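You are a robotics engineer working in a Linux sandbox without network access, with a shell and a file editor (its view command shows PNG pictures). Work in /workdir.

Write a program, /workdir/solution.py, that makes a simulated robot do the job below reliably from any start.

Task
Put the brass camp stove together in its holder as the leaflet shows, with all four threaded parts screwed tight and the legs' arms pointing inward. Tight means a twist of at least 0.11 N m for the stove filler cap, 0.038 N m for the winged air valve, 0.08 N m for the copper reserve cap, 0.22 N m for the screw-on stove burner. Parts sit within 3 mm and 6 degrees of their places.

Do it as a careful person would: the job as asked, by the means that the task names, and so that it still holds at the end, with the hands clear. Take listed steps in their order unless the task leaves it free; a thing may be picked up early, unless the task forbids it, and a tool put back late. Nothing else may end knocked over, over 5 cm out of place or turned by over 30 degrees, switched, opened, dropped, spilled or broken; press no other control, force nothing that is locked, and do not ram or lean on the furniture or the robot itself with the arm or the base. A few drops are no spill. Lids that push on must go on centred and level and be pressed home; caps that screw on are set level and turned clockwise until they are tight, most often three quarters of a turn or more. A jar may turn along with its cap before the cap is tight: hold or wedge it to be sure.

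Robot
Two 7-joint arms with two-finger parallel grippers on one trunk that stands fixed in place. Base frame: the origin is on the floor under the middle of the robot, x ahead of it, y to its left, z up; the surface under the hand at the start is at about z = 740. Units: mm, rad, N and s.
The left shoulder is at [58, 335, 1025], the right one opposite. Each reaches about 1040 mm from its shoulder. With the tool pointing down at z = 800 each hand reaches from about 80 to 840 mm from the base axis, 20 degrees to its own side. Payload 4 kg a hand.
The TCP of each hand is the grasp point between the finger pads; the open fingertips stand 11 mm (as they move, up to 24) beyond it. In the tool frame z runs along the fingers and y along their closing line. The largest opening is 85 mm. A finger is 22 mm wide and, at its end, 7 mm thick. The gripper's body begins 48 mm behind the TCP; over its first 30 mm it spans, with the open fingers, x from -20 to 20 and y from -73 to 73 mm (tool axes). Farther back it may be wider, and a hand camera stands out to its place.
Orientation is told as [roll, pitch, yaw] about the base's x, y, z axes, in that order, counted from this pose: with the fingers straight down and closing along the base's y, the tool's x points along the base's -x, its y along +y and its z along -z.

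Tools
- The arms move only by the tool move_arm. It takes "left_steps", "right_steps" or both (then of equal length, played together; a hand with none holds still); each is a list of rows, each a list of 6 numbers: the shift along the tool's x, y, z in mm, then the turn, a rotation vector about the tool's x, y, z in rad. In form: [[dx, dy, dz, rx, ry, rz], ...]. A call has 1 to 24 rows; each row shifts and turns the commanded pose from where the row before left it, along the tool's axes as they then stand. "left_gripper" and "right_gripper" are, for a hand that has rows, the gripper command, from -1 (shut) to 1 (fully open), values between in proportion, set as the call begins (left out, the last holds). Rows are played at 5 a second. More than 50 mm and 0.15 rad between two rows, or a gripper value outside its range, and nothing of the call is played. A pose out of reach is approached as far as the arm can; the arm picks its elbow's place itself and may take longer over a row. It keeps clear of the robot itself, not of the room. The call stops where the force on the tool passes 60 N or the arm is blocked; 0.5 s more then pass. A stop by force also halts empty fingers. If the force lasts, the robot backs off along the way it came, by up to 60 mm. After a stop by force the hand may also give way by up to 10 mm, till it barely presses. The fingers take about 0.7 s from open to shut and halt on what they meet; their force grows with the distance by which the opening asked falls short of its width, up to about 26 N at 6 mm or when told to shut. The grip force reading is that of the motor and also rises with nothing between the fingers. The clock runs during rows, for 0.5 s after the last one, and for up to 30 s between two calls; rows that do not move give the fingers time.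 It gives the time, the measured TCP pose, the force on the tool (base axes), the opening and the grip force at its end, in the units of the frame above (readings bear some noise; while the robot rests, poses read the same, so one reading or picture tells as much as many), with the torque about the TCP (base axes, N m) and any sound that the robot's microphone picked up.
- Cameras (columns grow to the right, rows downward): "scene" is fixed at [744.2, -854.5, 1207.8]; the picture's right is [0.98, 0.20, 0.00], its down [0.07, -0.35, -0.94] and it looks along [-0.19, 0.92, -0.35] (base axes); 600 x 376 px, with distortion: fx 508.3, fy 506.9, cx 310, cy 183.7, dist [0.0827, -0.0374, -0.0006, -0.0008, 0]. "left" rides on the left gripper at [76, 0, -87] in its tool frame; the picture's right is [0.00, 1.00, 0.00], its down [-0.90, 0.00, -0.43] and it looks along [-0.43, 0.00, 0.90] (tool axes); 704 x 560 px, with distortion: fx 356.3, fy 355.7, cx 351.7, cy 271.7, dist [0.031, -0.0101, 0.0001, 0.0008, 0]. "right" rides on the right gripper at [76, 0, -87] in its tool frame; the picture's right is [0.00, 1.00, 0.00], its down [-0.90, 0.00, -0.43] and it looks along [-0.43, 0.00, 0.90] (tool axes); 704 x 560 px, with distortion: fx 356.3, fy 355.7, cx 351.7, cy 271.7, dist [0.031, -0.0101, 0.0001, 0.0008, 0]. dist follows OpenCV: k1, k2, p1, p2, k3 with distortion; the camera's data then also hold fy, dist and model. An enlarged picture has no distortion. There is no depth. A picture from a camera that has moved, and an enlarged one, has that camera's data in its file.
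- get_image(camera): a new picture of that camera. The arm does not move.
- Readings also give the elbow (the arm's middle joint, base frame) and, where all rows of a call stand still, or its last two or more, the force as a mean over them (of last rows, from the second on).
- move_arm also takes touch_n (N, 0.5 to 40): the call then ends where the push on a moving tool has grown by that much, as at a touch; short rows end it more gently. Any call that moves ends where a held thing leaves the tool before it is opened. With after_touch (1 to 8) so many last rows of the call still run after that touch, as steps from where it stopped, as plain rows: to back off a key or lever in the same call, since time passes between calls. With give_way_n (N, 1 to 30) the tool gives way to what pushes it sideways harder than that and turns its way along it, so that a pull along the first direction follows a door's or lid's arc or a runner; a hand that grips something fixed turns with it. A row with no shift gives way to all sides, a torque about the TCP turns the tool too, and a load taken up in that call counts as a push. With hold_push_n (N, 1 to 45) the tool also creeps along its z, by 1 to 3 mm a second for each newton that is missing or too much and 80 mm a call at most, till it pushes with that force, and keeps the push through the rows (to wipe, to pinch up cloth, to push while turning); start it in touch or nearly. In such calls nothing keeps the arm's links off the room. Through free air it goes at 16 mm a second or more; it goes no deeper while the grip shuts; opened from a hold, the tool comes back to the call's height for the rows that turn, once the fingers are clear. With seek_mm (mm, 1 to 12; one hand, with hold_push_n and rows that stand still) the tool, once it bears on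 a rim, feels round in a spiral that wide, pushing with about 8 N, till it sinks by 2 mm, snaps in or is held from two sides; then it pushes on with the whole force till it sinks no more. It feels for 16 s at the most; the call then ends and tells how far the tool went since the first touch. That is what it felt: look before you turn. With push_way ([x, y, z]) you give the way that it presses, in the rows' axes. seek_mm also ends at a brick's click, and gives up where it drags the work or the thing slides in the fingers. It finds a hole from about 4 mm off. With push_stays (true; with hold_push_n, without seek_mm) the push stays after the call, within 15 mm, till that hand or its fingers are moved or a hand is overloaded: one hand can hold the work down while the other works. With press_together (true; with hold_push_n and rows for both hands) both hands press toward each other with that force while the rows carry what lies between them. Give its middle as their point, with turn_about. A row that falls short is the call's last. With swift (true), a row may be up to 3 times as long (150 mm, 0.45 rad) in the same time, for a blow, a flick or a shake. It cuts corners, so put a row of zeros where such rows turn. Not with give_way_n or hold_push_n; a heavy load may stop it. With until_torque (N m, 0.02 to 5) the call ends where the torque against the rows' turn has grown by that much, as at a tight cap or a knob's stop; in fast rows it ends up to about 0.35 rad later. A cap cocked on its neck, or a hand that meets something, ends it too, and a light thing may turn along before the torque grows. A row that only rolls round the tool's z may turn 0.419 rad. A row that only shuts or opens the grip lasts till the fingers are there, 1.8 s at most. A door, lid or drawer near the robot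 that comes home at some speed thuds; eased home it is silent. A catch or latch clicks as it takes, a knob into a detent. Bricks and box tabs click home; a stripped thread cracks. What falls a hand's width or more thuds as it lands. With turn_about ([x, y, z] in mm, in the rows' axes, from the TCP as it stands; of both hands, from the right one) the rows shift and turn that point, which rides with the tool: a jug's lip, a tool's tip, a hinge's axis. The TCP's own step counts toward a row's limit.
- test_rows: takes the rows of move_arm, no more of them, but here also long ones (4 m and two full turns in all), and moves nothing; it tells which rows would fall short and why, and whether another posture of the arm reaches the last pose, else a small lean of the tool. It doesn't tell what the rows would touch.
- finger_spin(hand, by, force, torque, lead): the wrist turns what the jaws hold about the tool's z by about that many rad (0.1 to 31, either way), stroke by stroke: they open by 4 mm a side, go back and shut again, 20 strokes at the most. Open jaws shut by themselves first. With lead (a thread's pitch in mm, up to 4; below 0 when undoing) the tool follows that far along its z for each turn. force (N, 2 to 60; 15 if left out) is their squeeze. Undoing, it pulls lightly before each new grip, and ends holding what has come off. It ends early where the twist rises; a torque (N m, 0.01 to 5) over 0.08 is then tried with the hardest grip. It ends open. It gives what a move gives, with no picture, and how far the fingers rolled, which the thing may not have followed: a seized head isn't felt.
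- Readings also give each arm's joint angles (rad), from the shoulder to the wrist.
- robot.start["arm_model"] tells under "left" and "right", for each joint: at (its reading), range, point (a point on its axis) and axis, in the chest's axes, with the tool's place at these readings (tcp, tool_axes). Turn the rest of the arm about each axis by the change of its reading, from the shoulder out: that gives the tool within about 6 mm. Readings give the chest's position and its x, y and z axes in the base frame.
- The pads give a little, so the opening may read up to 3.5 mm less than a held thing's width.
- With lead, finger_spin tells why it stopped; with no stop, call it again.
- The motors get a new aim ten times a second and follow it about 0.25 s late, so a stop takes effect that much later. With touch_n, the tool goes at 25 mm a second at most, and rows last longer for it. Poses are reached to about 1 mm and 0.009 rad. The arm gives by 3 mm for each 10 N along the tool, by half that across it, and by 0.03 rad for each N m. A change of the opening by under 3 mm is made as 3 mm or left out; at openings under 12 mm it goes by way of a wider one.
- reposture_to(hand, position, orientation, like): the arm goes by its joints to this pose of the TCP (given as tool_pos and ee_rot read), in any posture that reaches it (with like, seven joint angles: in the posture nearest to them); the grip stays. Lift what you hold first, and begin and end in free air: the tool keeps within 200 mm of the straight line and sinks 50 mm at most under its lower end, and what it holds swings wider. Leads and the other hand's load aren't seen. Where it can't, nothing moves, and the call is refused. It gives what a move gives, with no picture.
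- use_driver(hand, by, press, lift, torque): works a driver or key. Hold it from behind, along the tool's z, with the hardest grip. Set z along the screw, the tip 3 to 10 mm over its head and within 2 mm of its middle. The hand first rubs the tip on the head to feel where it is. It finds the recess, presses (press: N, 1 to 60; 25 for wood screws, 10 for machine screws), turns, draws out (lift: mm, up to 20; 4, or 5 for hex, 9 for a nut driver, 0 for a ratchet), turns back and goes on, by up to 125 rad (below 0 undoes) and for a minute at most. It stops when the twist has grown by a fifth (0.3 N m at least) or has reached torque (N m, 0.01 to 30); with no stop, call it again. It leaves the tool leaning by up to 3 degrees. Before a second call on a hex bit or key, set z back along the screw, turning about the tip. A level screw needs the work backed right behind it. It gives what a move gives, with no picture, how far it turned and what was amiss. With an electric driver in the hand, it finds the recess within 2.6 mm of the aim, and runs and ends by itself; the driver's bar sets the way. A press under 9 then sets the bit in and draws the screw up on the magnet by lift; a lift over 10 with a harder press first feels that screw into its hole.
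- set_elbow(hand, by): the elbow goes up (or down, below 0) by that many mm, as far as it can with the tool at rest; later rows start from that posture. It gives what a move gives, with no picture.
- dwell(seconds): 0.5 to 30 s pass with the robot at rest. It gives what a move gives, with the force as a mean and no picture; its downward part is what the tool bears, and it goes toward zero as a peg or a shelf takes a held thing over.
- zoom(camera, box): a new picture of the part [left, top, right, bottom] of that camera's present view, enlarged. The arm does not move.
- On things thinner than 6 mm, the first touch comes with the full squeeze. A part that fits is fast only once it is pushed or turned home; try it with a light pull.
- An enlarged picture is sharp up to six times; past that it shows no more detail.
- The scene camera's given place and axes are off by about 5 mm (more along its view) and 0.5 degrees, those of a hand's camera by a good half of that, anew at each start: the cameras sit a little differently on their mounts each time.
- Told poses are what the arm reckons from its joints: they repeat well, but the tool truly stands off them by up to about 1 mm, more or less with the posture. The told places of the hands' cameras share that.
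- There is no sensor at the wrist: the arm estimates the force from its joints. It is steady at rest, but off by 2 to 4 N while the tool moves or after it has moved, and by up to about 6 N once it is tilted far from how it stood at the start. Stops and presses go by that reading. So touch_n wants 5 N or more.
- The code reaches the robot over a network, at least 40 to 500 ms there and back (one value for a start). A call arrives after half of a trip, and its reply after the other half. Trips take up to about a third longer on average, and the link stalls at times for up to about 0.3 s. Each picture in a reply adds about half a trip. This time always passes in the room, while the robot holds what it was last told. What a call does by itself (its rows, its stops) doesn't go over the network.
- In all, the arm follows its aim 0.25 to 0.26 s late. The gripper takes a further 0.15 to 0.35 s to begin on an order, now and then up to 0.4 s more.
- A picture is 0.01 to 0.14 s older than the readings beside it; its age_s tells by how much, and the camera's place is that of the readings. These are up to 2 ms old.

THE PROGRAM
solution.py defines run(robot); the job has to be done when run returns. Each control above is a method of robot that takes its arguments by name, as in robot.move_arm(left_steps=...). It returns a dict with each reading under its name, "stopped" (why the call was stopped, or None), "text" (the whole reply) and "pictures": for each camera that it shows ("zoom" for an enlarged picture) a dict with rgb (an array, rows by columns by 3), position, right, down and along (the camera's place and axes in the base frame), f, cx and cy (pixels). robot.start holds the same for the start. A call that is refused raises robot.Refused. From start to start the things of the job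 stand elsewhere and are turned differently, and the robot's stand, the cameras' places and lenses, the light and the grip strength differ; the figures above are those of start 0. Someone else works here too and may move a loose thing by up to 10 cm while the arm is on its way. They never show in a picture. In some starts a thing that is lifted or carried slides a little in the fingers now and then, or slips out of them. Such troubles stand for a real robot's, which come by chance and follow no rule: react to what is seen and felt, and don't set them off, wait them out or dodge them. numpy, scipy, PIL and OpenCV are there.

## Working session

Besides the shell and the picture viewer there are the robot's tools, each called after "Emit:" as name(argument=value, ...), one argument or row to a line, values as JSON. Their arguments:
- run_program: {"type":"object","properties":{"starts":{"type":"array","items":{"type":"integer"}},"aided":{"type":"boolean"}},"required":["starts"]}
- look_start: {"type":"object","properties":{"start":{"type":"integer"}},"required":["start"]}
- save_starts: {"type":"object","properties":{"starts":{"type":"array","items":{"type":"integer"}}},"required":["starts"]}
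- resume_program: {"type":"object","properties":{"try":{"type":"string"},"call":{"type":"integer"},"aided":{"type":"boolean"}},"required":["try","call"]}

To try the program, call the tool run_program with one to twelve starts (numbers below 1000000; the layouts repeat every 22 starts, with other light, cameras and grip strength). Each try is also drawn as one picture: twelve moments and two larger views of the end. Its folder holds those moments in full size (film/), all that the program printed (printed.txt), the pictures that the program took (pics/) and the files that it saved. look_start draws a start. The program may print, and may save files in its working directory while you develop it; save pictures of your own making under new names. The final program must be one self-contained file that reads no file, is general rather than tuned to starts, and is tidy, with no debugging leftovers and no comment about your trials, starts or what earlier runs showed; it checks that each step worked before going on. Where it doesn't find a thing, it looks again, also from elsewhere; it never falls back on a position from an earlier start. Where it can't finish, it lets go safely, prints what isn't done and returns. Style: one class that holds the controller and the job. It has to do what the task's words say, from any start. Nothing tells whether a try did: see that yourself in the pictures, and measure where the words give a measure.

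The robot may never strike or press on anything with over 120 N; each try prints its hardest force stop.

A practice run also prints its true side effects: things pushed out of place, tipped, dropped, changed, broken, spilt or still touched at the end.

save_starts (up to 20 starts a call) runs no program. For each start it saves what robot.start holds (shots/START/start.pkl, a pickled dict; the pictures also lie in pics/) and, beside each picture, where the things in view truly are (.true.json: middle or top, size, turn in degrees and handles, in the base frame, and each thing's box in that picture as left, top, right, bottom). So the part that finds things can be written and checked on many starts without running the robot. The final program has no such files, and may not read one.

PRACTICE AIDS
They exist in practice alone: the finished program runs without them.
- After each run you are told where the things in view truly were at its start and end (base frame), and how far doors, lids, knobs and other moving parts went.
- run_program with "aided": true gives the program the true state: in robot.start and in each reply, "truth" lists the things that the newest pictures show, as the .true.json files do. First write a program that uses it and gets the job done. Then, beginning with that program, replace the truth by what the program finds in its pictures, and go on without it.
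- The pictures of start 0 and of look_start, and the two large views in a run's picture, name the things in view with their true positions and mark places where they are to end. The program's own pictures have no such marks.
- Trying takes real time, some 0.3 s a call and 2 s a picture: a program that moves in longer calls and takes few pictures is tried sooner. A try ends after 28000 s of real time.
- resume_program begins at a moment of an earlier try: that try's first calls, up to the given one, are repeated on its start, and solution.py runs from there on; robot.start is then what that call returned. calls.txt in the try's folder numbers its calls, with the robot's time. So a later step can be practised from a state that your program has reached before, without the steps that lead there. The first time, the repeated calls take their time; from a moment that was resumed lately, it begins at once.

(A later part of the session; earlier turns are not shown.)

Emit:
run_program(
  starts=[7,4,9,11,1,2,13,14,16,17,18,19],
  aided=true,
)

```text
start 7: the program ran to its end; ended at 1935 s after 1017 calls; force stops 0; side effects: none; picture: runs/038_start7/film.png
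truly, at the start (base frame, mm): spirit cup middle [586.0, -17.0, 746.0], turned 163.0 degrees; inner flame cap middle [705.0, -168.0, 761.0], turned 90.0 degrees; black outer flame cap middle [979.0, -23.0, 752.0], turned -133.0 degrees; stove windshield middle [529.0, 168.0, 787.0], turned 54.0 degrees; stove leg middle [467.0, 127.0, 820.0], turned -132.0 degrees; stove leg middle [504.0, 93.0, 820.0], turned -132.0 degrees; stove leg middle [541.0, 60.0, 820.0], turned -132.0 degrees; iron pot ring middle [631.0, 232.0, 768.0], turned -42.0 degrees; stove filler cap middle [861.0, 103.0, 751.0], turned 158.0 degrees; winged air valve middle [698.0, -267.0, 746.0], turned -168.0 degrees; copper reserve cap middle [959.0, -143.0, 749.0], turned 11.0 degrees; screw-on stove burner middle [627.0, -130.0, 757.0], turned 56.0 degrees; stove frame board middle [571.0, 166.0, 756.0], turned -42.0 degrees; brass stove body middle [716.0, 57.0, 796.0], turned -45.0 degrees; stove burner board middle [826.0, -147.0, 751.0], turned -44.0 degrees
truly, at the end (base frame, mm): spirit cup middle [708.0, 56.0, 833.0], turned 163.0 degrees; inner flame cap middle [707.0, 56.0, 879.0], turned 45.0 degrees; black outer flame cap middle [707.0, 55.0, 882.0], turned -152.0 degrees; stove windshield middle [707.0, 56.0, 850.0], turned 143.0 degrees; stove leg middle [747.0, 95.0, 851.0], turned 45.0 degrees; stove leg middle [653.0, 70.0, 851.0], turned 165.0 degrees; stove leg middle [721.0, 2.0, 851.0], turned -75.0 degrees; iron pot ring middle [706.0, 56.0, 914.0], turned -165.0 degrees; stove filler cap middle [675.0, 24.0, 828.0], turned 130.0 degrees; winged air valve middle [675.0, 24.0, 842.0], turned 88.0 degrees; copper reserve cap middle [696.0, 99.0, 824.0], turned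 162.0 degrees; screw-on stove burner middle [707.0, 56.0, 857.0], turned -18.0 degrees
The stove is put together.
calls 1017 real 2553 sim 1934.7

start 4: the program ran to its end; ended at 1629 s after 968 calls; force stops 0; side effects: none; picture: runs/038_start4/film.png
truly, at the start (base frame, mm): spirit cup middle [485.0, 147.0, 758.0], turned 116.0 degrees; inner flame cap middle [805.0, 61.0, 749.0], turned -164.0 degrees; black outer flame cap middle [751.0, 105.0, 752.0], turned 57.0 degrees; stove windshield middle [530.0, -126.0, 775.0], turned -38.0 degrees; stove leg middle [416.0, 116.0, 820.0], turned -137.0 degrees; stove leg middle [450.0, 80.0, 820.0], turned -137.0 degrees; stove leg middle [484.0, 43.0, 820.0], turned -137.0 degrees; iron pot ring middle [589.0, 207.0, 768.0], turned -47.0 degrees; stove filler cap middle [686.0, -269.0, 751.0], turned -49.0 degrees; winged air valve middle [596.0, -74.0, 746.0], turned 159.0 degrees; copper reserve cap middle [803.0, -17.0, 761.0], turned 8.0 degrees; screw-on stove burner middle [911.0, -171.0, 757.0], turned 46.0 degrees; stove frame board middle [523.0, 146.0, 756.0], turned -47.0 degrees; brass stove body middle [681.0, 22.0, 796.0], turned -45.0 degrees; stove leaflet middle [873.0, 274.0, 873.0], turned -46.0 degrees
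truly, at the end (base frame, mm): spirit cup middle [672.0, 21.0, 833.0], turned -80.0 degrees; inner flame cap middle [672.0, 21.0, 879.0], turned -149.0 degrees; black outer flame cap middle [671.0, 20.0, 882.0], turned -109.0 degrees; stove windshield middle [672.0, 22.0, 850.0], turned -54.0 degrees; stove leg middle [712.0, 60.0, 851.0], turned 44.0 degrees; stove leg middle [618.0, 36.0, 851.0], turned 164.0 degrees; stove leg middle [686.0, -33.0, 851.0], turned -76.0 degrees; iron pot ring middle [672.0, 22.0, 914.0], turned -165.0 degrees; stove filler cap middle [640.0, -10.0, 828.0], turned 24.0 degrees; winged air valve middle [640.0, -10.0, 842.0], turned -135.0 degrees; screw-on stove burner middle [672.0, 21.0, 857.0], turned -106.0 degrees
The stove is put together.
calls 968 real 2238 sim 1629.1

start 9: the program ran to its end; ended at 1747 s after 990 calls; force stops 0; side effects: none; picture: runs/038_start9/film.png
truly, at the start (base frame, mm): spirit cup middle [441.0, 25.0, 746.0], turned 123.0 degrees; inner flame cap middle [652.0, -190.0, 749.0], turned -11.0 degrees; black outer flame cap middle [775.0, -36.0, 764.0], turned -123.0 degrees; stove windshield middle [475.0, 229.0, 787.0], turned -43.0 degrees; stove leg middle [425.0, 189.0, 820.0], turned -133.0 degrees; stove leg middle [462.0, 155.0, 820.0], turned -133.0 degrees; stove leg middle [498.0, 121.0, 820.0], turned -133.0 degrees; iron pot ring middle [589.0, 294.0, 768.0], turned -43.0 degrees; stove filler cap middle [491.0, -20.0, 751.0], turned -119.0 degrees; winged air valve middle [741.0, -235.0, 746.0], turned 72.0 degrees; copper reserve cap middle [693.0, -83.0, 761.0], turned 128.0 degrees; screw-on stove burner middle [588.0, -52.0, 757.0], turned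 -148.0 degrees; stove frame board middle [528.0, 227.0, 756.0], turned -43.0 degrees; brass stove body middle [681.0, 93.0, 796.0], turned -45.0 degrees; stove burner board middle [753.0, -82.0, 751.0], turned -44.0 degrees
truly, at the end (base frame, mm): spirit cup middle [672.0, 92.0, 833.0], turned -175.0 degrees; black outer flame cap middle [671.0, 92.0, 882.0], turned -107.0 degrees; stove windshield middle [671.0, 92.0, 850.0], turned -88.0 degrees; stove leg middle [712.0, 131.0, 851.0], turned 44.0 degrees; stove leg middle [618.0, 107.0, 851.0], turned 164.0 degrees; stove leg middle [686.0, 38.0, 851.0], turned -76.0 degrees; iron pot ring middle [672.0, 91.0, 914.0], turned -45.0 degrees; stove filler cap middle [640.0, 60.0, 828.0], turned -128.0 degrees; winged air valve middle [640.0, 60.0, 842.0], turned -16.0 degrees; copper reserve cap middle [661.0, 135.0, 824.0], turned 113.0 degrees; screw-on stove burner middle [672.0, 92.0, 857.0], turned 166.0 degrees; stove frame board middle [528.0, 227.0, 756.0], turned -43.0 degrees
Setback with the outer flame cap: the hand has no room the way it holds it.
The stove is put together.
calls 990 real 2387 sim 1746.4

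start 11: the program ran to its end; ended at 1422 s after 701 calls; force stops 0; side effects: none; picture: runs/038_start11/film.png
truly, at the start (base frame, mm): spirit cup middle [473.0, 99.0, 758.0], turned -132.0 degrees; inner flame cap middle [785.0, -292.0, 761.0], turned 41.0 degrees; black outer flame cap middle [711.0, -376.0, 752.0], turned -9.0 degrees; stove windshield middle [384.0, -47.0, 782.0], turned -143.0 degrees; stove leg middle [432.0, 25.0, 820.0], turned -130.0 degrees; stove leg middle [471.0, -7.0, 820.0], turned -130.0 degrees; stove leg middle [509.0, -39.0, 820.0], turned -130.0 degrees; iron pot ring middle [591.0, 138.0, 768.0], turned -40.0 degrees; stove filler cap middle [629.0, -286.0, 751.0], turned 42.0 degrees; winged air valve middle [562.0, -89.0, 746.0], turned 56.0 degrees; copper reserve cap middle [530.0, -141.0, 749.0], turned 61.0 degrees; screw-on stove burner middle [950.0, -184.0, 757.0], turned 119.0 degrees; stove frame board middle [533.0, 69.0, 756.0], turned -40.0 degrees; brass stove body middle [681.0, -49.0, 796.0], turned -45.0 degrees
truly, at the end (base frame, mm): spirit cup middle [507.0, 90.0, 758.0], turned -142.0 degrees; inner flame cap middle [785.0, -292.0, 761.0], turned 41.0 degrees; black outer flame cap middle [711.0, -376.0, 752.0], turned -9.0 degrees; stove windshield middle [384.0, -47.0, 782.0], turned -143.0 degrees; stove leg middle [432.0, 25.0, 820.0], turned -130.0 degrees; stove leg middle [471.0, -7.0, 820.0], turned -130.0 degrees; stove leg middle [509.0, -39.0, 820.0], turned -130.0 degrees; iron pot ring middle [591.0, 138.0, 768.0], turned -40.0 degrees; stove filler cap middle [640.0, -81.0, 828.0], turned 43.0 degrees; winged air valve middle [640.0, -81.0, 842.0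], turned 119.0 degrees; copper reserve cap middle [661.0, -6.0, 824.0], turned 64.0 degrees; screw-on stove burner middle [950.0, -184.0, 757.0], turned 119.0 degrees; door lever middle [715.0, 801.0, 1021.0], turned to -0.0 degrees (shut 0.0, open 40.0)
truly, parts that move: door lever turns from 0 (shut) to 40 (open) degrees: -0 at the start, -0 to -0 on the way, -0 at the end
Setback with the air valve: it is no longer where it was.
Setback with the air valve: it is no longer where it was.
Setback with the air valve: it is no longer where it was.
Setback with the air valve: it is no longer where it was.
Setback with the air valve: it is no longer where it was.
Setback with the air valve: it is no longer where it was.
Setback with the air valve: it is no longer where it was.
Setback with the spirit cup: it slipped in the fingers.
Stopped: SETBACKS.
Not done: seating the spirit cup, seating the burner, seating the inner flame cap, seating the outer flame cap, seating the windshield, seating the leg, seating the leg, seating the leg, seating the pot ring.
calls 701 real 1974 sim 1422.3

start 1: the program ran to its end; ended at 2005 s after 1071 calls; force stops 0; side effects: none; picture: runs/038_start1/film.png
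truly, at the start (base frame, mm): spirit cup middle [422.0, -60.0, 746.0], turned -157.0 degrees; inner flame cap middle [646.0, -144.0, 761.0], turned 150.0 degrees; black outer flame cap middle [582.0, -272.0, 755.0], turned 135.0 degrees; stove windshield middle [374.0, 190.0, 787.0], turned -48.0 degrees; stove leg middle [321.0, 154.0, 820.0], turned -138.0 degrees; stove leg middle [355.0, 118.0, 820.0], turned -138.0 degrees; stove leg middle [388.0, 81.0, 820.0], turned -138.0 degrees; iron pot ring middle [493.0, 245.0, 768.0], turned -48.0 degrees; stove filler cap middle [494.0, -11.0, 751.0], turned -109.0 degrees; winged air valve middle [767.0, 53.0, 746.0], turned -84.0 degrees; copper reserve cap middle [739.0, 4.0, 751.0], turned -32.0 degrees; screw-on stove burner middle [444.0, -126.0, 757.0], turned 154.0 degrees; stove frame board middle [427.0, 184.0, 756.0], turned -48.0 degrees; brass stove body middle [575.0, 57.0, 796.0], turned -45.0 degrees; stove leaflet middle [762.0, 316.0, 873.0], turned -32.0 degrees; stove burner board middle [691.0, -148.0, 751.0], turned -34.0 degrees
truly, at the end (base frame, mm): spirit cup middle [566.0, 55.0, 833.0], turned -126.0 degrees; inner flame cap middle [566.0, 56.0, 879.0], turned 149.0 degrees; black outer flame cap middle [566.0, 55.0, 882.0], turned -106.0 degrees; stove windshield middle [565.0, 57.0, 850.0], turned -102.0 degrees; stove leg middle [605.0, 95.0, 851.0], turned 45.0 degrees; stove leg middle [512.0, 70.0, 851.0], turned 165.0 degrees; stove leg middle [580.0, 2.0, 851.0], turned -75.0 degrees; iron pot ring middle [566.0, 56.0, 914.0], turned 15.0 degrees; stove filler cap middle [534.0, 24.0, 828.0], turned -129.0 degrees; winged air valve middle [534.0, 24.0, 842.0], turned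 29.0 degrees; copper reserve cap middle [554.0, 99.0, 824.0], turned 74.0 degrees; screw-on stove burner middle [566.0, 56.0, 857.0], turned 95.0 degrees; stove frame board middle [427.0, 184.0, 756.0], turned -47.0 degrees
truly, parts that move: door lever turns from 0 (shut) to 40 (open) degrees: -0 at the start, -0 to -0 on the way, -0 at the end
Setback with the filler cap: it is no longer where it was.
Setback with the air valve: the fingers did not close on it as they should.
Setback with the outer flame cap: reposture_to was refused: it found no way there; nothing moved.
The stove is put together.
calls 1071 real 2704 sim 2004.6

start 2: the program ran to its end; ended at 1458 s after 937 calls; force stops 0; side effects: none; picture: runs/038_start2/film.png
truly, at the start (base frame, mm): spirit cup middle [670.0, 67.0, 746.0], turned 70.0 degrees; inner flame cap middle [800.0, -44.0, 749.0], turned -35.0 degrees; black outer flame cap middle [551.0, -196.0, 752.0], turned 153.0 degrees; stove windshield middle [430.0, -125.0, 775.0], turned 170.0 degrees; stove leg middle [333.0, 8.0, 820.0], turned -133.0 degrees; stove leg middle [369.0, -26.0, 820.0], turned -133.0 degrees; stove leg middle [406.0, -60.0, 820.0], turned -133.0 degrees; iron pot ring middle [497.0, 112.0, 768.0], turned -43.0 degrees; stove filler cap middle [486.0, -186.0, 751.0], turned 28.0 degrees; winged air valve middle [777.0, -360.0, 746.0], turned 18.0 degrees; copper reserve cap middle [631.0, -349.0, 749.0], turned 126.0 degrees; screw-on stove burner middle [789.0, -244.0, 766.0], turned -32.0 degrees; stove frame board middle [436.0, 46.0, 756.0], turned -43.0 degrees; brass stove body middle [610.0, -49.0, 796.0], turned -45.0 degrees; stove leaflet middle [787.0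, 187.0, 873.0], turned -40.0 degrees
truly, at the end (base frame, mm): spirit cup middle [601.0, -49.0, 833.0], turned 100.0 degrees; inner flame cap middle [601.0, -50.0, 879.0], turned -81.0 degrees; black outer flame cap middle [601.0, -50.0, 882.0], turned -180.0 degrees; stove windshield middle [601.0, -49.0, 850.0], turned 139.0 degrees; stove leg middle [641.0, -10.0, 851.0], turned 44.0 degrees; stove leg middle [547.0, -34.0, 851.0], turned 164.0 degrees; stove leg middle [615.0, -103.0, 851.0], turned -76.0 degrees; iron pot ring middle [601.0, -49.0, 914.0], turned -166.0 degrees; stove filler cap middle [569.0, -81.0, 828.0], turned 21.0 degrees; winged air valve middle [569.0, -81.0, 842.0], turned -166.0 degrees; copper reserve cap middle [590.0, -6.0, 824.0], turned 29.0 degrees; screw-on stove burner middle [601.0, -49.0, 857.0], turned -101.0 degrees; door lever middle [644.0, 801.0, 1021.0], turned to -0.0 degrees (shut 0.0, open 40.0); light switch rocker middle [837.0, 554.0, 1193.0], turned to 7.0 degrees (shut -7.0, open 7.0)
truly, parts that move: light switch rocker turns from -7 (shut) to 7 (open) degrees: 7 at the start, 7 to 7 on the way, 7 at the end; door lever turns from 0 (shut) to 40 (open) degrees: -0 at the start, -0 to -0 on the way, -0 at the end
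The stove is put together.
calls 937 real 2176 sim 1458.2

start 13: the program ran to its end; ended at 1510 s after 959 calls; force stops 0; side effects: none; picture: runs/038_start13/film.png
truly, at the start (base frame, mm): spirit cup middle [381.0, 134.0, 758.0], turned -177.0 degrees; inner flame cap middle [569.0, -248.0, 749.0], turned 11.0 degrees; black outer flame cap middle [568.0, -81.0, 758.0], turned -36.0 degrees; stove windshield middle [357.0, -50.0, 781.0], turned 24.0 degrees; stove leg middle [295.0, 109.0, 820.0], turned -132.0 degrees; stove leg middle [332.0, 75.0, 820.0], turned -132.0 degrees; stove leg middle [369.0, 42.0, 820.0], turned -132.0 degrees; iron pot ring middle [458.0, 215.0, 768.0], turned -42.0 degrees; stove filler cap middle [424.0, -91.0, 751.0], turned 103.0 degrees; winged air valve middle [509.0, -210.0, 746.0], turned -75.0 degrees; copper reserve cap middle [498.0, -144.0, 749.0], turned -118.0 degrees; screw-on stove burner middle [839.0, -105.0, 758.0], turned -177.0 degrees; stove frame board middle [398.0, 148.0, 756.0], turned -42.0 degrees; brass stove body middle [575.0, 57.0, 796.0], turned -45.0 degrees; stove burner board middle [678.0, -97.0, 751.0], turned -44.0 degrees; stove leaflet middle [752.0, 262.0, 873.0], turned -50.0 degrees
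truly, at the end (base frame, mm): spirit cup middle [566.0, 56.0, 833.0], turned -103.0 degrees; inner flame cap middle [566.0, 56.0, 879.0], turned -4.0 degrees; black outer flame cap middle [565.0, 56.0, 882.0], turned 36.0 degrees; stove windshield middle [567.0, 57.0, 850.0], turned -9.0 degrees; stove leg middle [605.0, 95.0, 851.0], turned 45.0 degrees; stove leg middle [512.0, 70.0, 851.0], turned 165.0 degrees; stove leg middle [580.0, 2.0, 851.0], turned -75.0 degrees; iron pot ring middle [566.0, 54.0, 914.0], turned -45.0 degrees; stove filler cap middle [534.0, 24.0, 828.0], turned 89.0 degrees; winged air valve middle [534.0, 24.0, 842.0], turned 165.0 degrees; copper reserve cap middle [554.0, 99.0, 824.0], turned -133.0 degrees; screw-on stove burner middle [566.0, 56.0, 857.0], turned -125.0 degrees; light switch rocker middle [802.0, 660.0, 1193.0], turned to 7.0 degrees (shut -7.0, open 7.0)
truly, parts that move: light switch rocker turns from -7 (shut) to 7 (open) degrees: 7 at the start, 7 to 7 on the way, 7 at the end; door lever turns from 0 (shut) to 40 (open) degrees: -0 at the start, -0 to -0 on the way, -0 at the end
The stove is put together.
calls 959 real 2130 sim 1510.0

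start 14: the program ran to its end; ended at 1899 s after 1066 calls; force stops 0; side effects: none; picture: runs/038_start14/film.png
truly, at the start (base frame, mm): spirit cup middle [439.0, -160.0, 746.0], turned -57.0 degrees; inner flame cap middle [629.0, 69.0, 749.0], turned 77.0 degrees; black outer flame cap middle [491.0, -80.0, 752.0], turned -82.0 degrees; stove windshield middle [407.0, 93.0, 787.0], turned -47.0 degrees; stove leg middle [354.0, 58.0, 820.0], turned -137.0 degrees; stove leg middle [388.0, 21.0, 820.0], turned -137.0 degrees; stove leg middle [422.0, -16.0, 820.0], turned -137.0 degrees; iron pot ring middle [526.0, 148.0, 768.0], turned -47.0 degrees; stove filler cap middle [841.0, -91.0, 751.0], turned -81.0 degrees; winged air valve middle [524.0, -149.0, 746.0], turned -23.0 degrees; copper reserve cap middle [690.0, -114.0, 751.0], turned -135.0 degrees; screw-on stove burner middle [579.0, -316.0, 757.0], turned 1.0 degrees; stove frame board middle [460.0, 87.0, 756.0], turned -47.0 degrees; brass stove body middle [610.0, -49.0, 796.0], turned -45.0 degrees
truly, at the end (base frame, mm): spirit cup middle [602.0, -49.0, 833.0], turned -28.0 degrees; inner flame cap middle [601.0, -49.0, 879.0], turned 91.0 degrees; black outer flame cap middle [601.0, -50.0, 882.0], turned -127.0 degrees; stove windshield middle [600.0, -49.0, 850.0], turned -108.0 degrees; stove leg middle [641.0, -10.0, 851.0], turned 44.0 degrees; stove leg middle [547.0, -35.0, 851.0], turned 164.0 degrees; stove leg middle [615.0, -104.0, 851.0], turned -75.0 degrees; iron pot ring middle [601.0, -49.0, 914.0], turned -166.0 degrees; stove filler cap middle [569.0, -81.0, 828.0], turned -19.0 degrees; winged air valve middle [569.0, -81.0, 842.0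], turned -166.0 degrees; screw-on stove burner middle [601.0, -50.0, 857.0], turned -114.0 degrees; door lever middle [644.0, 801.0, 1021.0], turned to -0.0 degrees (shut 0.0, open 40.0); light switch rocker middle [837.0, 554.0, 1193.0], turned to 7.0 degrees (shut -7.0, open 7.0)
truly, parts that move: light switch rocker turns from -7 (shut) to 7 (open) degrees: 7 at the start, 7 to 7 on the way, 7 at the end; door lever turns from 0 (shut) to 40 (open) degrees: -0 at the start, -0 to -0 on the way, -0 at the end
Setback with the outer flame cap: it is no longer where it was.
The stove is put together.
calls 1066 real 2522 sim 1898.6

start 16: the program ran to its end; ended at 1687 s after 954 calls; force stops 0; side effects: none; picture: runs/038_start16/film.png
truly, at the start (base frame, mm): spirit cup middle [368.0, -14.0, 746.0], turned -116.0 degrees; inner flame cap middle [461.0, -61.0, 749.0], turned -123.0 degrees; black outer flame cap middle [655.0, -260.0, 757.0], turned -35.0 degrees; stove windshield middle [356.0, 186.0, 787.0], turned -47.0 degrees; stove leg middle [303.0, 150.0, 820.0], turned -137.0 degrees; stove leg middle [337.0, 114.0, 820.0], turned -137.0 degrees; stove leg middle [372.0, 77.0, 820.0], turned -137.0 degrees; iron pot ring middle [474.0, 243.0, 768.0], turned -47.0 degrees; stove filler cap middle [776.0, -187.0, 751.0], turned -38.0 degrees; winged air valve middle [692.0, 137.0, 746.0], turned -33.0 degrees; copper reserve cap middle [509.0, -17.0, 749.0], turned -21.0 degrees; screw-on stove burner middle [424.0, 9.0, 757.0], turned 166.0 degrees; brass stove body middle [575.0, 57.0, 796.0], turned -45.0 degrees; stove frame board middle [409.0, 181.0, 756.0], turned -47.0 degrees; stove burner board middle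 [702.0, -102.0, 751.0], turned -44.0 degrees
truly, at the end (base frame, mm): spirit cup middle [565.0, 56.0, 833.0], turned -177.0 degrees; inner flame cap middle [566.0, 57.0, 879.0], turned -154.0 degrees; black outer flame cap middle [566.0, 56.0, 882.0], turned 5.0 degrees; stove windshield middle [565.0, 56.0, 850.0], turned -71.0 degrees; stove leg middle [606.0, 95.0, 851.0], turned 44.0 degrees; stove leg middle [512.0, 72.0, 851.0], turned 164.0 degrees; stove leg middle [579.0, 3.0, 851.0], turned -76.0 degrees; iron pot ring middle [566.0, 57.0, 914.0], turned -106.0 degrees; stove filler cap middle [534.0, 25.0, 828.0], turned -2.0 degrees; winged air valve middle [534.0, 25.0, 842.0], turned 134.0 degrees; copper reserve cap middle [554.0, 100.0, 824.0], turned -16.0 degrees; screw-on stove burner middle [566.0, 57.0, 857.0], turned 163.0 degrees; stove frame board middle [409.0, 181.0, 756.0], turned -47.0 degrees
The stove is put together.
calls 954 real 2276 sim 1687.0

start 17: the program ran to its end; ended at 1412 s after 939 calls; force stops 0; side effects: none; picture: runs/038_start17/film.png
truly, at the start (base frame, mm): spirit cup middle [374.0, -33.0, 746.0], turned 174.0 degrees; inner flame cap middle [693.0, -90.0, 749.0], turned 135.0 degrees; black outer flame cap middle [660.0, 30.0, 752.0], turned 31.0 degrees; stove windshield middle [496.0, 179.0, 787.0], turned 172.0 degrees; stove leg middle [428.0, 234.0, 820.0], turned 176.0 degrees; stove leg middle [424.0, 184.0, 820.0], turned 176.0 degrees; stove leg middle [421.0, 134.0, 820.0], turned 176.0 degrees; iron pot ring middle [612.0, 171.0, 768.0], turned -94.0 degrees; stove filler cap middle [445.0, -63.0, 751.0], turned 117.0 degrees; winged air valve middle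 [359.0, -173.0, 758.0], turned 31.0 degrees; copper reserve cap middle [423.0, -253.0, 761.0], turned -70.0 degrees; screw-on stove burner middle [674.0, -300.0, 757.0], turned 54.0 degrees; brass stove body middle [547.0, -16.0, 796.0], turned -90.0 degrees; stove burner board middle [469.0, -239.0, 751.0], turned -90.0 degrees; stove frame board middle [522.0, 177.0, 756.0], turned -94.0 degrees; stove leaflet middle [853.0, -3.0, 873.0], turned -98.0 degrees
truly, at the end (base frame, mm): spirit cup middle [540.0, -10.0, 833.0], turned 128.0 degrees; inner flame cap middle [539.0, -10.0, 879.0], turned 119.0 degrees; black outer flame cap middle [539.0, -10.0, 882.0], turned 45.0 degrees; stove windshield middle [541.0, -10.0, 850.0], turned -177.0 degrees; stove leg middle [596.0, -10.0, 851.0], turned -1.0 degrees; stove leg middle [512.0, 39.0, 851.0], turned 119.0 degrees; stove leg middle [512.0, -58.0, 851.0], turned -121.0 degrees; iron pot ring middle [541.0, -11.0, 914.0], turned -90.0 degrees; stove filler cap middle [495.0, -10.0, 828.0], turned 68.0 degrees; winged air valve middle [495.0, -10.0, 842.0], turned 15.0 degrees; copper reserve cap middle [563.0, 29.0, 824.0], turned -56.0 degrees; screw-on stove burner middle [540.0, -10.0, 857.0], turned 3.0 degrees; stove burner board middle [469.0, -239.0, 751.0], turned -90.0 degrees
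The stove is put together.
calls 939 real 2073 sim 1411.5

start 18: the program ran to its end; ended at 1614 s after 1060 calls; force stops 0; side effects: none; picture: runs/038_start18/film.png
truly, at the start (base frame, mm): spirit cup middle [423.0, 21.0, 746.0], turned -54.0 degrees; inner flame cap middle [699.0, -182.0, 749.0], turned -32.0 degrees; black outer flame cap middle [626.0, -211.0, 752.0], turned 33.0 degrees; stove windshield middle [371.0, 273.0, 787.0], turned 113.0 degrees; stove leg middle [315.0, 228.0, 820.0], turned -139.0 degrees; stove leg middle [348.0, 190.0, 820.0], turned -139.0 degrees; stove leg middle [381.0, 153.0, 820.0], turned -139.0 degrees; iron pot ring middle [491.0, 313.0, 768.0], turned -49.0 degrees; stove filler cap middle [457.0, -25.0, 751.0], turned 135.0 degrees; winged air valve middle [706.0, 218.0, 746.0], turned 70.0 degrees; copper reserve cap middle [479.0, -76.0, 749.0], turned -38.0 degrees; screw-on stove burner middle [802.0, 40.0, 769.0], turned -103.0 degrees; brass stove body middle [575.0, 128.0, 796.0], turned -45.0 degrees; stove frame board middle [423.0, 255.0, 756.0], turned -49.0 degrees
truly, at the end (base frame, mm): spirit cup middle [566.0, 128.0, 833.0], turned -85.0 degrees; black outer flame cap middle [566.0, 126.0, 882.0], turned -13.0 degrees; stove windshield middle [566.0, 127.0, 850.0], turned -169.0 degrees; stove leg middle [606.0, 166.0, 851.0], turned 44.0 degrees; stove leg middle [512.0, 142.0, 851.0], turned 164.0 degrees; stove leg middle [579.0, 73.0, 851.0], turned -76.0 degrees; iron pot ring middle [566.0, 126.0, 914.0], turned -105.0 degrees; stove filler cap middle [534.0, 96.0, 828.0], turned 137.0 degrees; winged air valve middle [534.0, 96.0, 842.0], turned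 148.0 degrees; screw-on stove burner middle [566.0, 127.0, 857.0], turned -164.0 degrees; stove frame board middle [423.0, 255.0, 756.0], turned -49.0 degrees
The stove is put together.
calls 1060 real 2311 sim 1614.2

start 19: the program ran to its end; ended at 1796 s after 971 calls; force stops 0; side effects: none; picture: runs/038_start19/film.png
truly, at the start (base frame, mm): spirit cup middle [410.0, 160.0, 758.0], turned 57.0 degrees; inner flame cap middle [845.0, -94.0, 749.0], turned 81.0 degrees; black outer flame cap middle [588.0, -233.0, 752.0], turned -50.0 degrees; stove windshield middle [435.0, -30.0, 775.0], turned 47.0 degrees; stove leg middle [331.0, 150.0, 820.0], turned -133.0 degrees; stove leg middle [367.0, 116.0, 820.0], turned -133.0 degrees; stove leg middle [404.0, 82.0, 820.0], turned -133.0 degrees; iron pot ring middle [496.0, 253.0, 768.0], turned -43.0 degrees; stove filler cap middle [489.0, -151.0, 751.0], turned -176.0 degrees; winged air valve middle [553.0, -206.0, 746.0], turned -43.0 degrees; copper reserve cap middle [761.0, 28.0, 761.0], turned 40.0 degrees; screw-on stove burner middle [630.0, -106.0, 769.0], turned 100.0 degrees; brass stove body middle [575.0, 57.0, 796.0], turned -45.0 degrees; stove frame board middle [434.0, 187.0, 756.0], turned -43.0 degrees; stove leaflet middle [754.0, 318.0, 873.0], turned -42.0 degrees; stove burner board middle [681.0, -79.0, 751.0], turned -43.0 degrees
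truly, at the end (base frame, mm): spirit cup middle [566.0, 57.0, 833.0], turned 117.0 degrees; black outer flame cap middle [566.0, 57.0, 882.0], turned -21.0 degrees; stove windshield middle [567.0, 56.0, 850.0], turned 17.0 degrees; stove leg middle [606.0, 96.0, 851.0], turned 45.0 degrees; stove leg middle [512.0, 71.0, 851.0], turned 165.0 degrees; stove leg middle [580.0, 3.0, 851.0], turned -75.0 degrees; iron pot ring middle [566.0, 57.0, 914.0], turned 14.0 degrees; stove filler cap middle [534.0, 25.0, 828.0], turned 173.0 degrees; winged air valve middle [534.0, 25.0, 842.0], turned -165.0 degrees; copper reserve cap middle [555.0, 100.0, 824.0], turned 33.0 degrees; screw-on stove burner middle [566.0, 57.0, 857.0], turned -32.0 degrees; light switch rocker middle [802.0, 660.0, 1193.0], turned to 7.0 degrees (shut -7.0, open 7.0); stove frame board middle [435.0, 187.0, 756.0], turned -43.0 degrees; stove leaflet middle [754.0, 318.0, 873.0], turned -42.0 degrees
truly, parts that move: light switch rocker turns from -7 (shut) to 7 (open) degrees: 7 at the start, 7 to 7 on the way, 7 at the end
The stove is put together.
calls 971 real 2471 sim 1795.6
```

```bash
cd /workdir && grep -v "^ *[0-9]* *[0-9]*    " runs/038_start11/log.txt | cut -c1-200 | sed -n 1,140p
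```

```text
large brass [667.9 -46.5] -45 0.54
large paper [880.3 177.9] -47 0.40
  57   108 cal left [671.3 -49.5 748. ] [-2.8  1.2  2. ] [-0. -0.  0.] [0.72, 0.84, 0.76, 0.61]
large wood [531.7  68.7] -40 0.62
large wood [ 813.3 -175.9] 135 0.59
hunt pot ring [([589, 138, 768], 0.41), ([582, 282, 753], 0.03)]
  58   108 == pot ring real 498
  64   138  found l [588.9 137.7 762.2] tilt 0.3 moved 0 [2, 0.67, 0.73, 0.9]
hunt burner [([948, -184, 754], 0.49), ([474, 104, 773], 0.17)]
  64   138 == burner real 529
  71   158  found r [ 967.5 -166.9  747.4] tilt 70.8 moved 3 [2, 0.65, 0.7, 0.85]
hunt spirit cup [([471, 99, 758], 0.45), ([632, -275, 767], 0.08)]
  71   158 == spirit cup real 561
  77   172  found r [471.3  98.1 753.4] tilt 0.7 moved 2 [2, 0.66, 0.71, 0.9]
hunt windshield [([383, -47, 782], 0.47), ([563, 315, 772], 0.25)]
  77   172 == windshield real 642
  83   194  found r [390.  -37.5 752.1] tilt 18.9 moved 3 [2, 0.66, 0.71, 0.95]
hunt outer flame cap [([708, -375, 754], 0.69), ([592, 313, 759], 0.27)]
  83   194 == outer flame cap real 668
  89   206  found r [ 709.8 -374.4  740.7] tilt 0.5 moved 2 [2, 0.79, 0.86, 0.94]
hunt inner flame cap [([781, -292, 763], 0.48), ([572, 230, 765], 0.27)]
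  89   206 == inner flame cap real 689
  95   219  found r [ 784.  -290.9  752.9] tilt 1.6 moved 4 [2, 0.54, 0.59, 0.93]
hunt air valve [([560, -89, 746], 0.44), ([966, -190, 747], 0.39)]
  95   219 == air valve real 707
 101   230  found r [553.1 -83.  752.7] tilt 114.7 moved 4 [2, 0.65, 0.72, 0.84]
hunt reserve cap [([529, -142, 749], 0.54)]
 101   230 == reserve cap real 722
 107   240  found r [ 528.8 -141.2  741.1] tilt 0.8 moved 2 [2, 0.72, 0.79, 0.68]
hunt filler cap [([627, -286, 752], 0.62), ([958, -192, 751], 0.35)]
 107   240 == filler cap real 737
 113   250  found r [ 628.2 -284.1  741. ] tilt 0.4 moved 3 [2, 0.75, 0.81, 0.87]
 113   250 == filler cap real 744
 119   256  found r [ 628.1 -284.   741.1] tilt 0.2 moved 0 [2, 0.74, 0.81, 0.87]
 119   256  plan r seat 0 cost 13 w 25 gap 6 lean 0/0 tip [ 0. -0.  1.] 4s
 128   269  reach: part moved [-0.   0.4  0.2] err [ 0.9 -0.6 -0. ]
 131   275  picked 25.2
 135   279  held [-0.6  0.   0.9] [-0.3 -0.4 -0. ] 0.67 299
 135   279  body [ 0.1  0.5 -0. ] 0.0 0.61 704
 140   286  let go at [ -0.6 -45.   70.4]
 142   290 == filler cap real 787
 149   296  body [-0.3  0.1 -0. ] -0.1 0.60 657
 149   296  found r [637.7 -80.5 819.9] tilt 0.6 misfit [0.3 2.9 0.6 0. ] [2, 0.73, 0.8, 0.96]
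 157   309  reach: part moved [ 0.4 -0.1  0.2] err [ 0.1 -0.3 -0.8]
 188   380  borne 0.09 idle -0.02 open -0.08 [0.1, 0.21, 0.34, 0.01] 4
 197   394  borne 0.02 idle 0.03 open 0.04 [0.12, 0.37, 0.19, 0.06] 4
 206   406  borne 0.19 idle -0.02 open -0.11 [0.2, 0.23, 0.25, 0.08] 4
 207   407  tight? True
 207   407 == filler cap real 913
 214   414  body [ 0.1 -0.3 -0. ] -0.2 0.60 704
 214   414  found r [638.  -81.3 816.5] tilt 0.6 misfit [ 0.4 -0.5  0.6  0. ] [2, 0.52, 0.57, 0.95]
 214   414 == reserve cap real 921
 223   429  found r [ 529.5 -140.1  741.9] tilt 0.7 moved 1 [3, 0.48, 0.69, 0.41]
 223   429  plan r seat 0 cost 14 w 23 gap 6 lean 1/0 tip [-0.   0.   1.8] 1s
 231   446  reach: part moved [-0.6  0.   0. ] err [-0.3 -0.4 -0.6]
 235   452  picked 22.9
 239   457  held [-0.3 -0.1 -0.6] [ 0.2 -2.2  0. ] 0.76 219
 239   457  body [ 0.   0.1 -0. ] 0.0 0.61 799
 244   464  let go at [-39.4  22.5  69.4]
 246   467 == reserve cap real 973
 253   473  body [-0.1  0.  -0. ] 0.1 0.58 656
 253   473  found r [658.   -5.7 819.4] tilt 0.8 misfit [0.2 4.2 0.8 0. ] [2, 0.74, 0.8, 0.68]
 262   487  reach: part moved [-0.1  0.2 -0.1] err [0.2 0.3 0.2]
 301   578  borne 0.16 idle 0.04 open -0.13 [0.0, 0.2, 0.17, 0.03] 4
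 302   579  tight? True
 302   579 == reserve cap real 1099
 309   587  body [ 0.1 -0.  -0. ] -0.2 0.64 630
 309   587  found r [658.9  -5.7 815.3] tilt 0.3 misfit [0.4 0.1 0.3 0. ] [2, 0.56, 0.61, 0.67]
 309   587 == air valve real 1107
 315   596  found r [552.5 -82.8 756.7] tilt 112.1 moved 4 [2, 0.58, 0.63, 0.83]
 315   596  plan r [ 710.6 -221.   762.3] 114 cost 121 w 13 gap 3 lean 12/14 tip [ 0.  -6.5 -3.7] 20s
Setback with the air valve: it is no longer where it was.
 319   621  RECOVER 18.9 0.2
 319   621 == air valve real 1147
 325   628  found r [552.8 -84.3 752.3] tilt 116.2 moved 5 [2, 0.63, 0.69, 0.86]
 325   628  plan l [ 569.1 -139.1  750.3] 114 cost 135 w 13 gap 3 lean 11/9 tip [-0.  -4.3 -3.9] 21s
 335   659  reach: part moved [0.1 0.2 0.1] err [ 0.2 -0.  -0.5]
 337   662  picked 12.9
 340   667  held [0.2 0.  0.3] [ 0.   1.6 -0.4] 0.73 142
 343   673  let go at [  -7.5 -134.8    1.7]
 345   676 == air valve real 1211
 351   685  found l [ 568.2 -138.5  751.4] tilt 112.3 moved 1 [2, 0.62, 0.68, 0.8]
 351   685  plan r [ 704.7 -228.6  756.8] 8 cost 93 w 25 gap 6 lean 52/52 tip [-0.  -1.8  4.4] 18s
Setback with the air valve: it is no longer where it was.
 359   721  RECOVER 36.6 0.2
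 359   721 == air valve real 1258
 367   740  found r [ 569.1 -138.5  751.6] tilt 113.9 moved 2 [2, 0.71, 0.78, 0.84]
 367   740  plan r [ 705.3 -230.2  756.8] 8 cost 91 w 25 gap 6 lean 44/63 tip [-0.   1.2  6.4] 11s
Setback with the air valve: it is no longer where it was.
 371   760  RECOVER 36.6 0.1
 371   760 == air valve real 1293
 378   775  found r [ 568.6 -138.5  751.3] tilt 113.7 moved 1 [2, 0.63, 0.69, 0.83]
 378   775  plan r [ 704.7 -228.6  756.8] 8 cost 108 w 25 gap 6 lean 54/52 tip [-0.  -1.8  4.4] 17s
 381   807 UNWIND None [-0.482, 1.157, -0.45, 2.238, -2.353, 0.866, -2.566]
Setback with the air valve: it is no longer where it was.
 392   852  RECOVER 36.6 0.0
 392   852 == air valve real 1371
 400   871  found r [ 569.1 -138.5  751.7] tilt 113.7 moved 2 [2, 0.68, 0.75, 0.85]
 400   871  plan r [ 705.3 -230.2  756.8] 8 cost 114 w 25 gap 6 lean 44/63 tip [-0.   1.2  6.4] 10s
Setback with the air valve: it is no longer where it was.
 404   891  RECOVER 36.6 0.1
 404   891 == air valve real 1405
 411   906  found r [ 568.5 -138.5  751.5] tilt 113.9 moved 1 [2, 0.71, 0.77, 0.84]
 411   906  plan r [ 704.7 -228.6  756.8] 8 cost 133 w 25 gap 6 lean 54/52 tip [-0.  -1.8  4.4] 9s
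 414   926 UNWIND None [0.3, 1.025, -0.246, 0.524, 0.045, 2.046, 0.36]
Setback with the air valve: it is no longer where it was.
 422   954  RECOVER 36.6 0.0
 422   954 == air valve real 1460
 430   973  found r [ 568.8 -138.1  750.7] tilt 111.2 moved 1 [2, 0.56, 0.61, 0.83]
 430   973  plan l [ 618.7 -184.3  750.3] 114 cost 144 w 25 gap 6 lean 6/9 tip [-0.  -3.5 10.2] 9s
 440  1000  reach: part moved [-0.1 -0.6  0.1] err [0.5 0.6 0.8]
 444  1007  picked 25.2
 447  1010  held [-0.5 -0.1 -0.6] [-0.1 -2.2  0.7] 0.78 141
 450  1016  let go at [  60.1 -131.8    1.1]
 452  1019 == air valve real 1511
 459  1033  found r [ 618.3 -183.1  751.7] tilt 114.0 moved 2 [2, 0.66, 0.72, 0.87]
 459  1033  plan l [ 704.7 -228.6  756.8] 8 cost 98 w 25 gap 6 lean 54/52 tip [-0.  -1.8  4.4] 9s
 469  1061  reach: part moved [-0.9 -0.6  0.1] err [ 0.7 -0.7  0.1]
 472  1066  picked 24.8
 476  1075  held [1.  0.2 1.7] [-0.   0.2  0.2] 0.75 148
 479  1081  let go at [ 152.3 -101.8    6.4]
 481  1083 == air valve real 1568
 488  1098  found r [ 704.8 -226.8  753.9] tilt 0.6 moved 3 [2, 0.61, 0.67, 0.92]
 488  1098  plan r seat 0 cost 38 w 25 gap 6 lean 1/0 tip [-0.  -0.   8.5] 0s
Setback with the air valve: it is no longer where it was.
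 491  1103  RECOVER 36.6 0.1
 491  1103 == air valve real 1582
 500  1120  WEAK r [ 686.9 -243.6  771.7] tilt 83.1 moved 31 [3, 0.03, 0.12, 0.03]
 500  1120 UNWIND None [0.672, 0.571, 0.531, 2.115, 0.447, -0.176, -0.782]
hunt air valve [([802, -216, 763], 0.27), ([898, -195, 766], 0.06)]
 517  1168  found r [ 803.5 -214.2  754.1] tilt 2.2 moved 3 [2, 0.61, 0.68, 0.78]
 517  1168  plan r seat 0 cost 59 w 25 gap 6 lean 9/10 tip [ 0.  -1.2  8.6] 0s
 525  1180  reach: part moved [ 0.2 -0.8 -0.1] err [-0.2  0.8  0.7]
 527  1182  picked 25.2
 531  1187  held [-0.8  0.1  1.8] [-0.3 -0.3 -0. ] 0.69 207
 531  1187  body [ 0.   0.4 -0. ] -0.1 0.57 677
 536  1193  let go at [  0.9 -44.5  84.3]
 538  1196 == air valve real 1692
 545  1203  body [ 0.3 -0.5  0. ] 0.3 0.56 705
 545  1203  found r [638.8 -80.7 833.5] tilt 1.1 misfit [0.5 2.3 1.1 0. ] [2, 0.61, 0.69, 0.95]
```

```bash
cd /workdir && grep -n -B14 -A14 "reposture_to was refused" runs/038_start1/log.txt | cut -c1-220; grep -n -B8 -A8 "did not close" runs/038_start1/log.txt | cut -c1-220
```

```text
178- 717  1413  picked 20.4
179- 721  1418  held [-0.3  0.1  0.8] [-0.  -0.2 -0. ] 0.65 211
180- 721  1418  body [-0.1  0.1  0. ] -0.0 0.72 630
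181- 726  1426    touch=5 [566.2  56.2 901.9] F [-0.2 -0.2  1.5] Mz 0.1 gap 20.4 r11 the force on the tool ch
182- 726  1426  let go at [  0.7  -0.  120.3]
183- 728  1429 == inner flame cap real 2041
184- 735  1435  body [ 0.1 -0.1  0. ] 0.0 0.74 595
185- 735  1435  found r [566.2  56.9 869.9] tilt 0.7 misfit [0.3 0.1 0.7 0. ] [2, 0.73, 0.79, 0.87]
186- 735  1435 == outer flame cap real 2048
187- 741  1445  found r [ 591.8 -262.5  755.7] tilt 90.3 moved 0 [2, 0.69, 0.75, 0.93]
188- 741  1445  plan r [ 506.3 -113.4  742.9] 11 cost 43 w 30 gap 6 lean 40/39 tip [-5.4 -0.   6.8] 15s
189- 750  1469  reach: part moved [0.4 0.2 0.6] err [0.1 0.4 0.5]
190- 752  1473  picked 29.6
191- 755  1483 UNWIND None [-0.52, 2.079, -2.327, 1.815, -1.525, -1.705, 3.056]
192:Setback with the outer flame cap: reposture_to was refused: it found no way there; nothing moved.
193- 757  1485  RECOVER 29.6 41.9
194- 761  1498    touch=5 [ 576.3 -278.1  768.3] F [-0.6 -0.7  1.5] Mz -0.01 gap 29.6 r12 the force on the tool ch
195- 761  1498  let go at [ 245.7 -206.2    6.4]
196- 763  1501 == outer flame cap real 2130
197- 763  1501 UNWIND None [-1.047, 1.791, -1.787, 2.103, -1.319, -1.178, -0.255]
198- 772  1529  found r [ 591.2 -262.2  756.1] tilt 90.2 moved 1 [2, 0.73, 0.79, 0.94]
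199- 772  1529  plan r [ 504.8 -109.1  742.9] 11 cost 53 w 30 gap 6 lean 40/39 tip [-5.4 -0.   6.8] 10s
200- 781  1553  reach: part moved [0.5 0.3 0.8] err [ 0.6 -0.6  0.2]
201- 783  1556  picked 29.6
202- 786  1562  held [ 0.4  0.1 -0. ] [ 0.  -0.6  0.1] 0.71 193
203- 789  1568    touch=5 [ 500.4 -101.8  766. ] F [-0.8 -0.4  2.6] Mz 0.26 gap 29.6 r11 the force on the tool ch
204- 789  1568  let go at [  75.4 -160.4   -6.7]
205- 791  1571 == outer flame cap real 2199
206- 797  1578  found r [ 504.7 -109.9  739.8] tilt 0.7 moved 3 [2, 0.69, 0.77, 0.93]
88- 356   720  tight? True
89- 356   720 == reserve cap real 1218
90- 363   727  body [-0.1 -0.1  0. ] -0.1 0.65 703
91- 363   727  found r [554.6 100.6 815.4] tilt 0.8 misfit [0.4 0.2 0.8 0. ] [2, 0.74, 0.8, 0.77]
92- 363   727 == air valve real 1225
93- 370   742  found l [775.9  54.8 750.4] tilt 114.6 moved 0 [2, 0.55, 0.61, 0.86]
94- 370   742  plan l [ 610.6 -197.9  762.3] 114 cost 113 w 13 gap 6 lean 20/19 tip [ 0.   4.6 -2.9] 22s
95- 379   770  reach: part moved [-0.3 -0.1  0. ] err [-0.6 -0.   0.2]
96:Setback with the air valve: the fingers did not close on it as they should.
97- 381   774  RECOVER 24.8 35.5
98- 383   777 == air valve real 1282
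99- 392   797  WEAK l [785.4  71.6 757.8] tilt 113.9 moved 21 [3, 0.0, 0.02, 0.0]
100-hunt air valve [([805, 133, 746], 0.49)]
101- 407   827  found l [811.3 126.7 750. ] tilt 114.6 moved 1 [2, 0.69, 0.76, 0.89]
102- 407   827  plan l [ 597.9 -194.7  758.4] 23 cost 110 w 25 gap 3 lean 25/67 tip [-0.  -1.   6.5] 11s
103- 416   850  reach: part moved [0.4 0.1 0.4] err [-0.4 -0.6  0.7]
104- 418   853  picked 24.8
```

```bash
cd /workdir && cat dev/lib.py dev/pv.py | head -90; sed -n 140,200p <(grep -v "^ *[0-9]* *[0-9]*    " runs/038_start11/log.txt) | cut -c1-200
```

```text
import glob,pickle,json,sys,time
for _f in sorted(glob.glob('/workdir/src/[0-8]*.py')): exec(compile(open(_f).read(),_f,'exec'))
np.set_printoptions(precision=2,suppress=True,linewidth=170)
def load(f): return pickle.load(open(f,'rb'))
def rgb_of(view): return (255*np.clip((np.exp(view.levels[0])-20)/255,0,1)**.7).astype(np.uint8)
def draw(view,P,col=(0,255,255),im=None):
    if im is None: im=rgb_of(view).copy()
    for u,v in project(view,P):
        if abs(u)<3000 and abs(v)<3000: cv2.circle(im,(int(u*16),int(v*16)),12,col,-1,cv2.LINE_AA,4)
    return im
def save(f,im): cv2.imwrite(f,im[...,::-1])
def tile(ims,cols,w):
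    h=int(w*.8); ims=[cv2.resize(i,(w,h),interpolation=cv2.INTER_AREA) for i in ims]; ims+=[0*ims[0]]*(-len(ims)%cols)
    return np.vstack([np.hstack(ims[i:i+cols]) for i in range(0,len(ims),cols)])
def truths(s):
    T=[]
    for c in ['scene','left','right']:
        for t in json.load(open(f'/workdir/shots/{s}/pics/000_{c}.true.json'))['things']:
            if not any(t['name']==u['name'] and t['centre']==u['centre'] for u in T): T.append(t)
    return T
NAMES = {'stove filler cap': FILLER, 'copper reserve cap': RESERVE, 'winged air valve': VALVE, 'spirit cup': CUP,
         'screw-on stove burner': BURNER, 'inner flame cap': INNER, 'black outer flame cap': OUTER,
         'stove windshield': WINDSHIELD, 'stove leg': LEG, 'iron pot ring': RING}
RUNS={s:f'/workdir/runs/011_start{s}' for s in (1,5,7,11,13,14,15,16)}; RUNS[0]='/workdir/runs/010_start0'
def picture(f):
    j=json.load(open(f[:-4]+'.json')); j={k:(np.array(v) if isinstance(v,list) else v) for k,v in j.items()}
    j['rgb']=cv2.imread(f)[...,::-1].copy(); return j
def run_views(d,keep=lambda l:True,mounted=False):
    L=load(d+'/log.pkl'); F=sorted(glob.glob(d+'/pics/*_zoom.png'),key=lambda f:int(f.split('/')[-1].split('_')[0]))[-len(L):]; out=[]
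    for i,(l,f) in enumerate(zip(L,F)):
        l['index']=i
        if keep(l):
            v=make_view(picture(f),placed(hand_solids(l['opening']),l['tool'])); v.camera=v.hand=l.get('camera',l['hand'])
            v.told=v.pose; v.carrier=shifted(l['tool'],-l['offset']) if v.camera!='scene' else np.eye(4)
            if mounted: v.pose=shifted(v.told if abs(l['mount'][:3,3]).max()<60 else v.carrier,l['offset'])@l['mount']; v.white=l['white']
            v.tag=l['tag']; v.tool=l['tool']; v.log=l; out.append(v)
    return out
def start_views(d):
    return [make_view(picture(f'{d}/pics/000_{c}.png')) for c in ('scene','left','right')]
CAL=load('/workdir/dev/cal.pkl')
def calibrated(s,keep):
    V=run_views(RUNS[s],keep)
    for v in V: v.pose=v.told@CAL[s][1][v.hand]
    return V
def true_fixtures(s):
    out=placed(BODY.solids+HOLDER.solids,CAL[s][0])
    for t in load(RUNS[s]+'/truth.pkl'):
        P=frame((*t['centre'][:2],TABLE))@turned(Z,t['yaw']); k={'stove leaflet':LEAFLET,'stove frame board':RACK,'stove burner board':BOARD}.get(t['name'])
        if k: out+=placed(k.solids+(BOARD_FITTINGS.solids if k is BOARD else RACK_FITTINGS.solids if k is RACK else []),P)
    return out
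def whiten(V,body):
    ring=apply(body,[(r*np.cos(a),r*np.sin(a),-9) for r in (130,160,190) for a in np.arange(0,6.28,.1)])
    for h in set(v.hand for v in V):
        W=[v for v in V if v.hand==h]
        for v in W: v.white=np.zeros(3)
        w=greyest(np.vstack([colours(v,ring,2)[shows(v,ring,placed(BODY.solids[:1],body))] for v in W]))
        for v in W: v.white=w
def job_at(run,call=None,tool=None):
    """A job object in the state that a run had at a call."""
    SS=load(f'/workdir/runs/{run}/states.pkl'); call=max(c for c in SS if call is None or c<=call); S=SS[call]
    job=StoveJob.__new__(StoveJob); job.held=None; job.call_no=call
    job.parts=[Record(kind=kind,lain=[],seat=kind.seats[ORDER[:i].count(kind)]) for i,kind in enumerate(ORDER)]
    for k,v in S.items():
        if k not in ('parts','held','fixtures'): setattr(job,k,v)
    job.fixtures=[Record(**s) for s in S['fixtures']]
    for p,d in zip(job.parts,S['parts']): vars(p).update({k:v for k,v in d.items() if k!='seat'})
    L=[l for l in load(f'/workdir/runs/{run}/log.pkl') if l['call']<=call and l['hand']==job.hand]
    job._tool=L[-1]['tool']; job._open=L[-1]['opening']; job.tool=lambda:job._tool; job.opening=lambda:job._open
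    return job
"""pv.py RUN FROM TO [cols w] : tile pictures between calls, with the believed outline"""
exec(open('/workdir/dev/lib.py').read())
a,b=int(sys.argv[2]),int(sys.argv[3]); cols=int(sys.argv[4]) if len(sys.argv)>4 else 4; w=int(sys.argv[5]) if len(sys.argv)>5 else 400
V=run_views('/workdir/runs/'+sys.argv[1],lambda l:a<=l['call']<=b,True)
ims=[]
for v in V:
    im=rgb_of(v).copy(); cv2.putText(im,f"{v.log['call']} {v.camera}",(8,34),0,1.1,(0,255,255),2); ims.append(im)
save('/tmp/a.png',tile(ims,cols,w)); print(len(ims))
 545  1203  found r [638.8 -80.7 833.5] tilt 1.1 misfit [0.5 2.3 1.1 0. ] [2, 0.61, 0.69, 0.95]
 553  1215  reach: part moved [ 0.2 -0.7 -0.1] err [-0.7 -0.4 -0.3]
 596  1270  borne -0.05 idle 0.09 open 0.05 [0.13, -0.04, -0.06, 0.17, -0.03, 0.0] 20
 635  1321  borne 0.01 idle -0.01 open -0.1 [0.18, 0.06, -0.09, -0.02, 0.06, -0.09] 20
 669  1365  borne 0.49 idle 0.0 open 0.05 [0.05, 0.08, 0.06, -0.13, 0.21, 0.54] 17
 671  1368  tight? True
 671  1368 == air valve real 1913
 678  1375  body [-0.1 -0.3 -0. ] -0.3 0.56 756
 678  1375  found r [638.  -79.9 830.4] tilt 0.1 misfit [ 1.1 -0.8  0.1  0. ] [2, 0.57, 0.63, 0.94]
 678  1375 == spirit cup real 1922
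 684  1384  found r [472.   98.3 752.9] tilt 1.2 moved 1 [2, 0.66, 0.71, 0.89]
 684  1384  plan r seat 0 cost 13 w 48 gap 6 lean 1/0 tip [0.  0.  1.2] 1s
 693  1397  reach: part moved [0.3 0.1 0.4] err [ 0.9 -0.2  0.7]
 695  1400  picked 48.1
Setback with the spirit cup: it slipped in the fingers.
 696  1407  RECOVER 36.6 0.0
Stopped: SETBACKS.
 700  1417  RECOVER 46.6 0.1
Not done: seating the spirit cup, seating the burner, seating the inner flame cap, seating the outer flame cap, seating the windshield, seating the leg, seating the leg, seating the leg, seating the p
calls 701 real 1974 sim 1422.3
```

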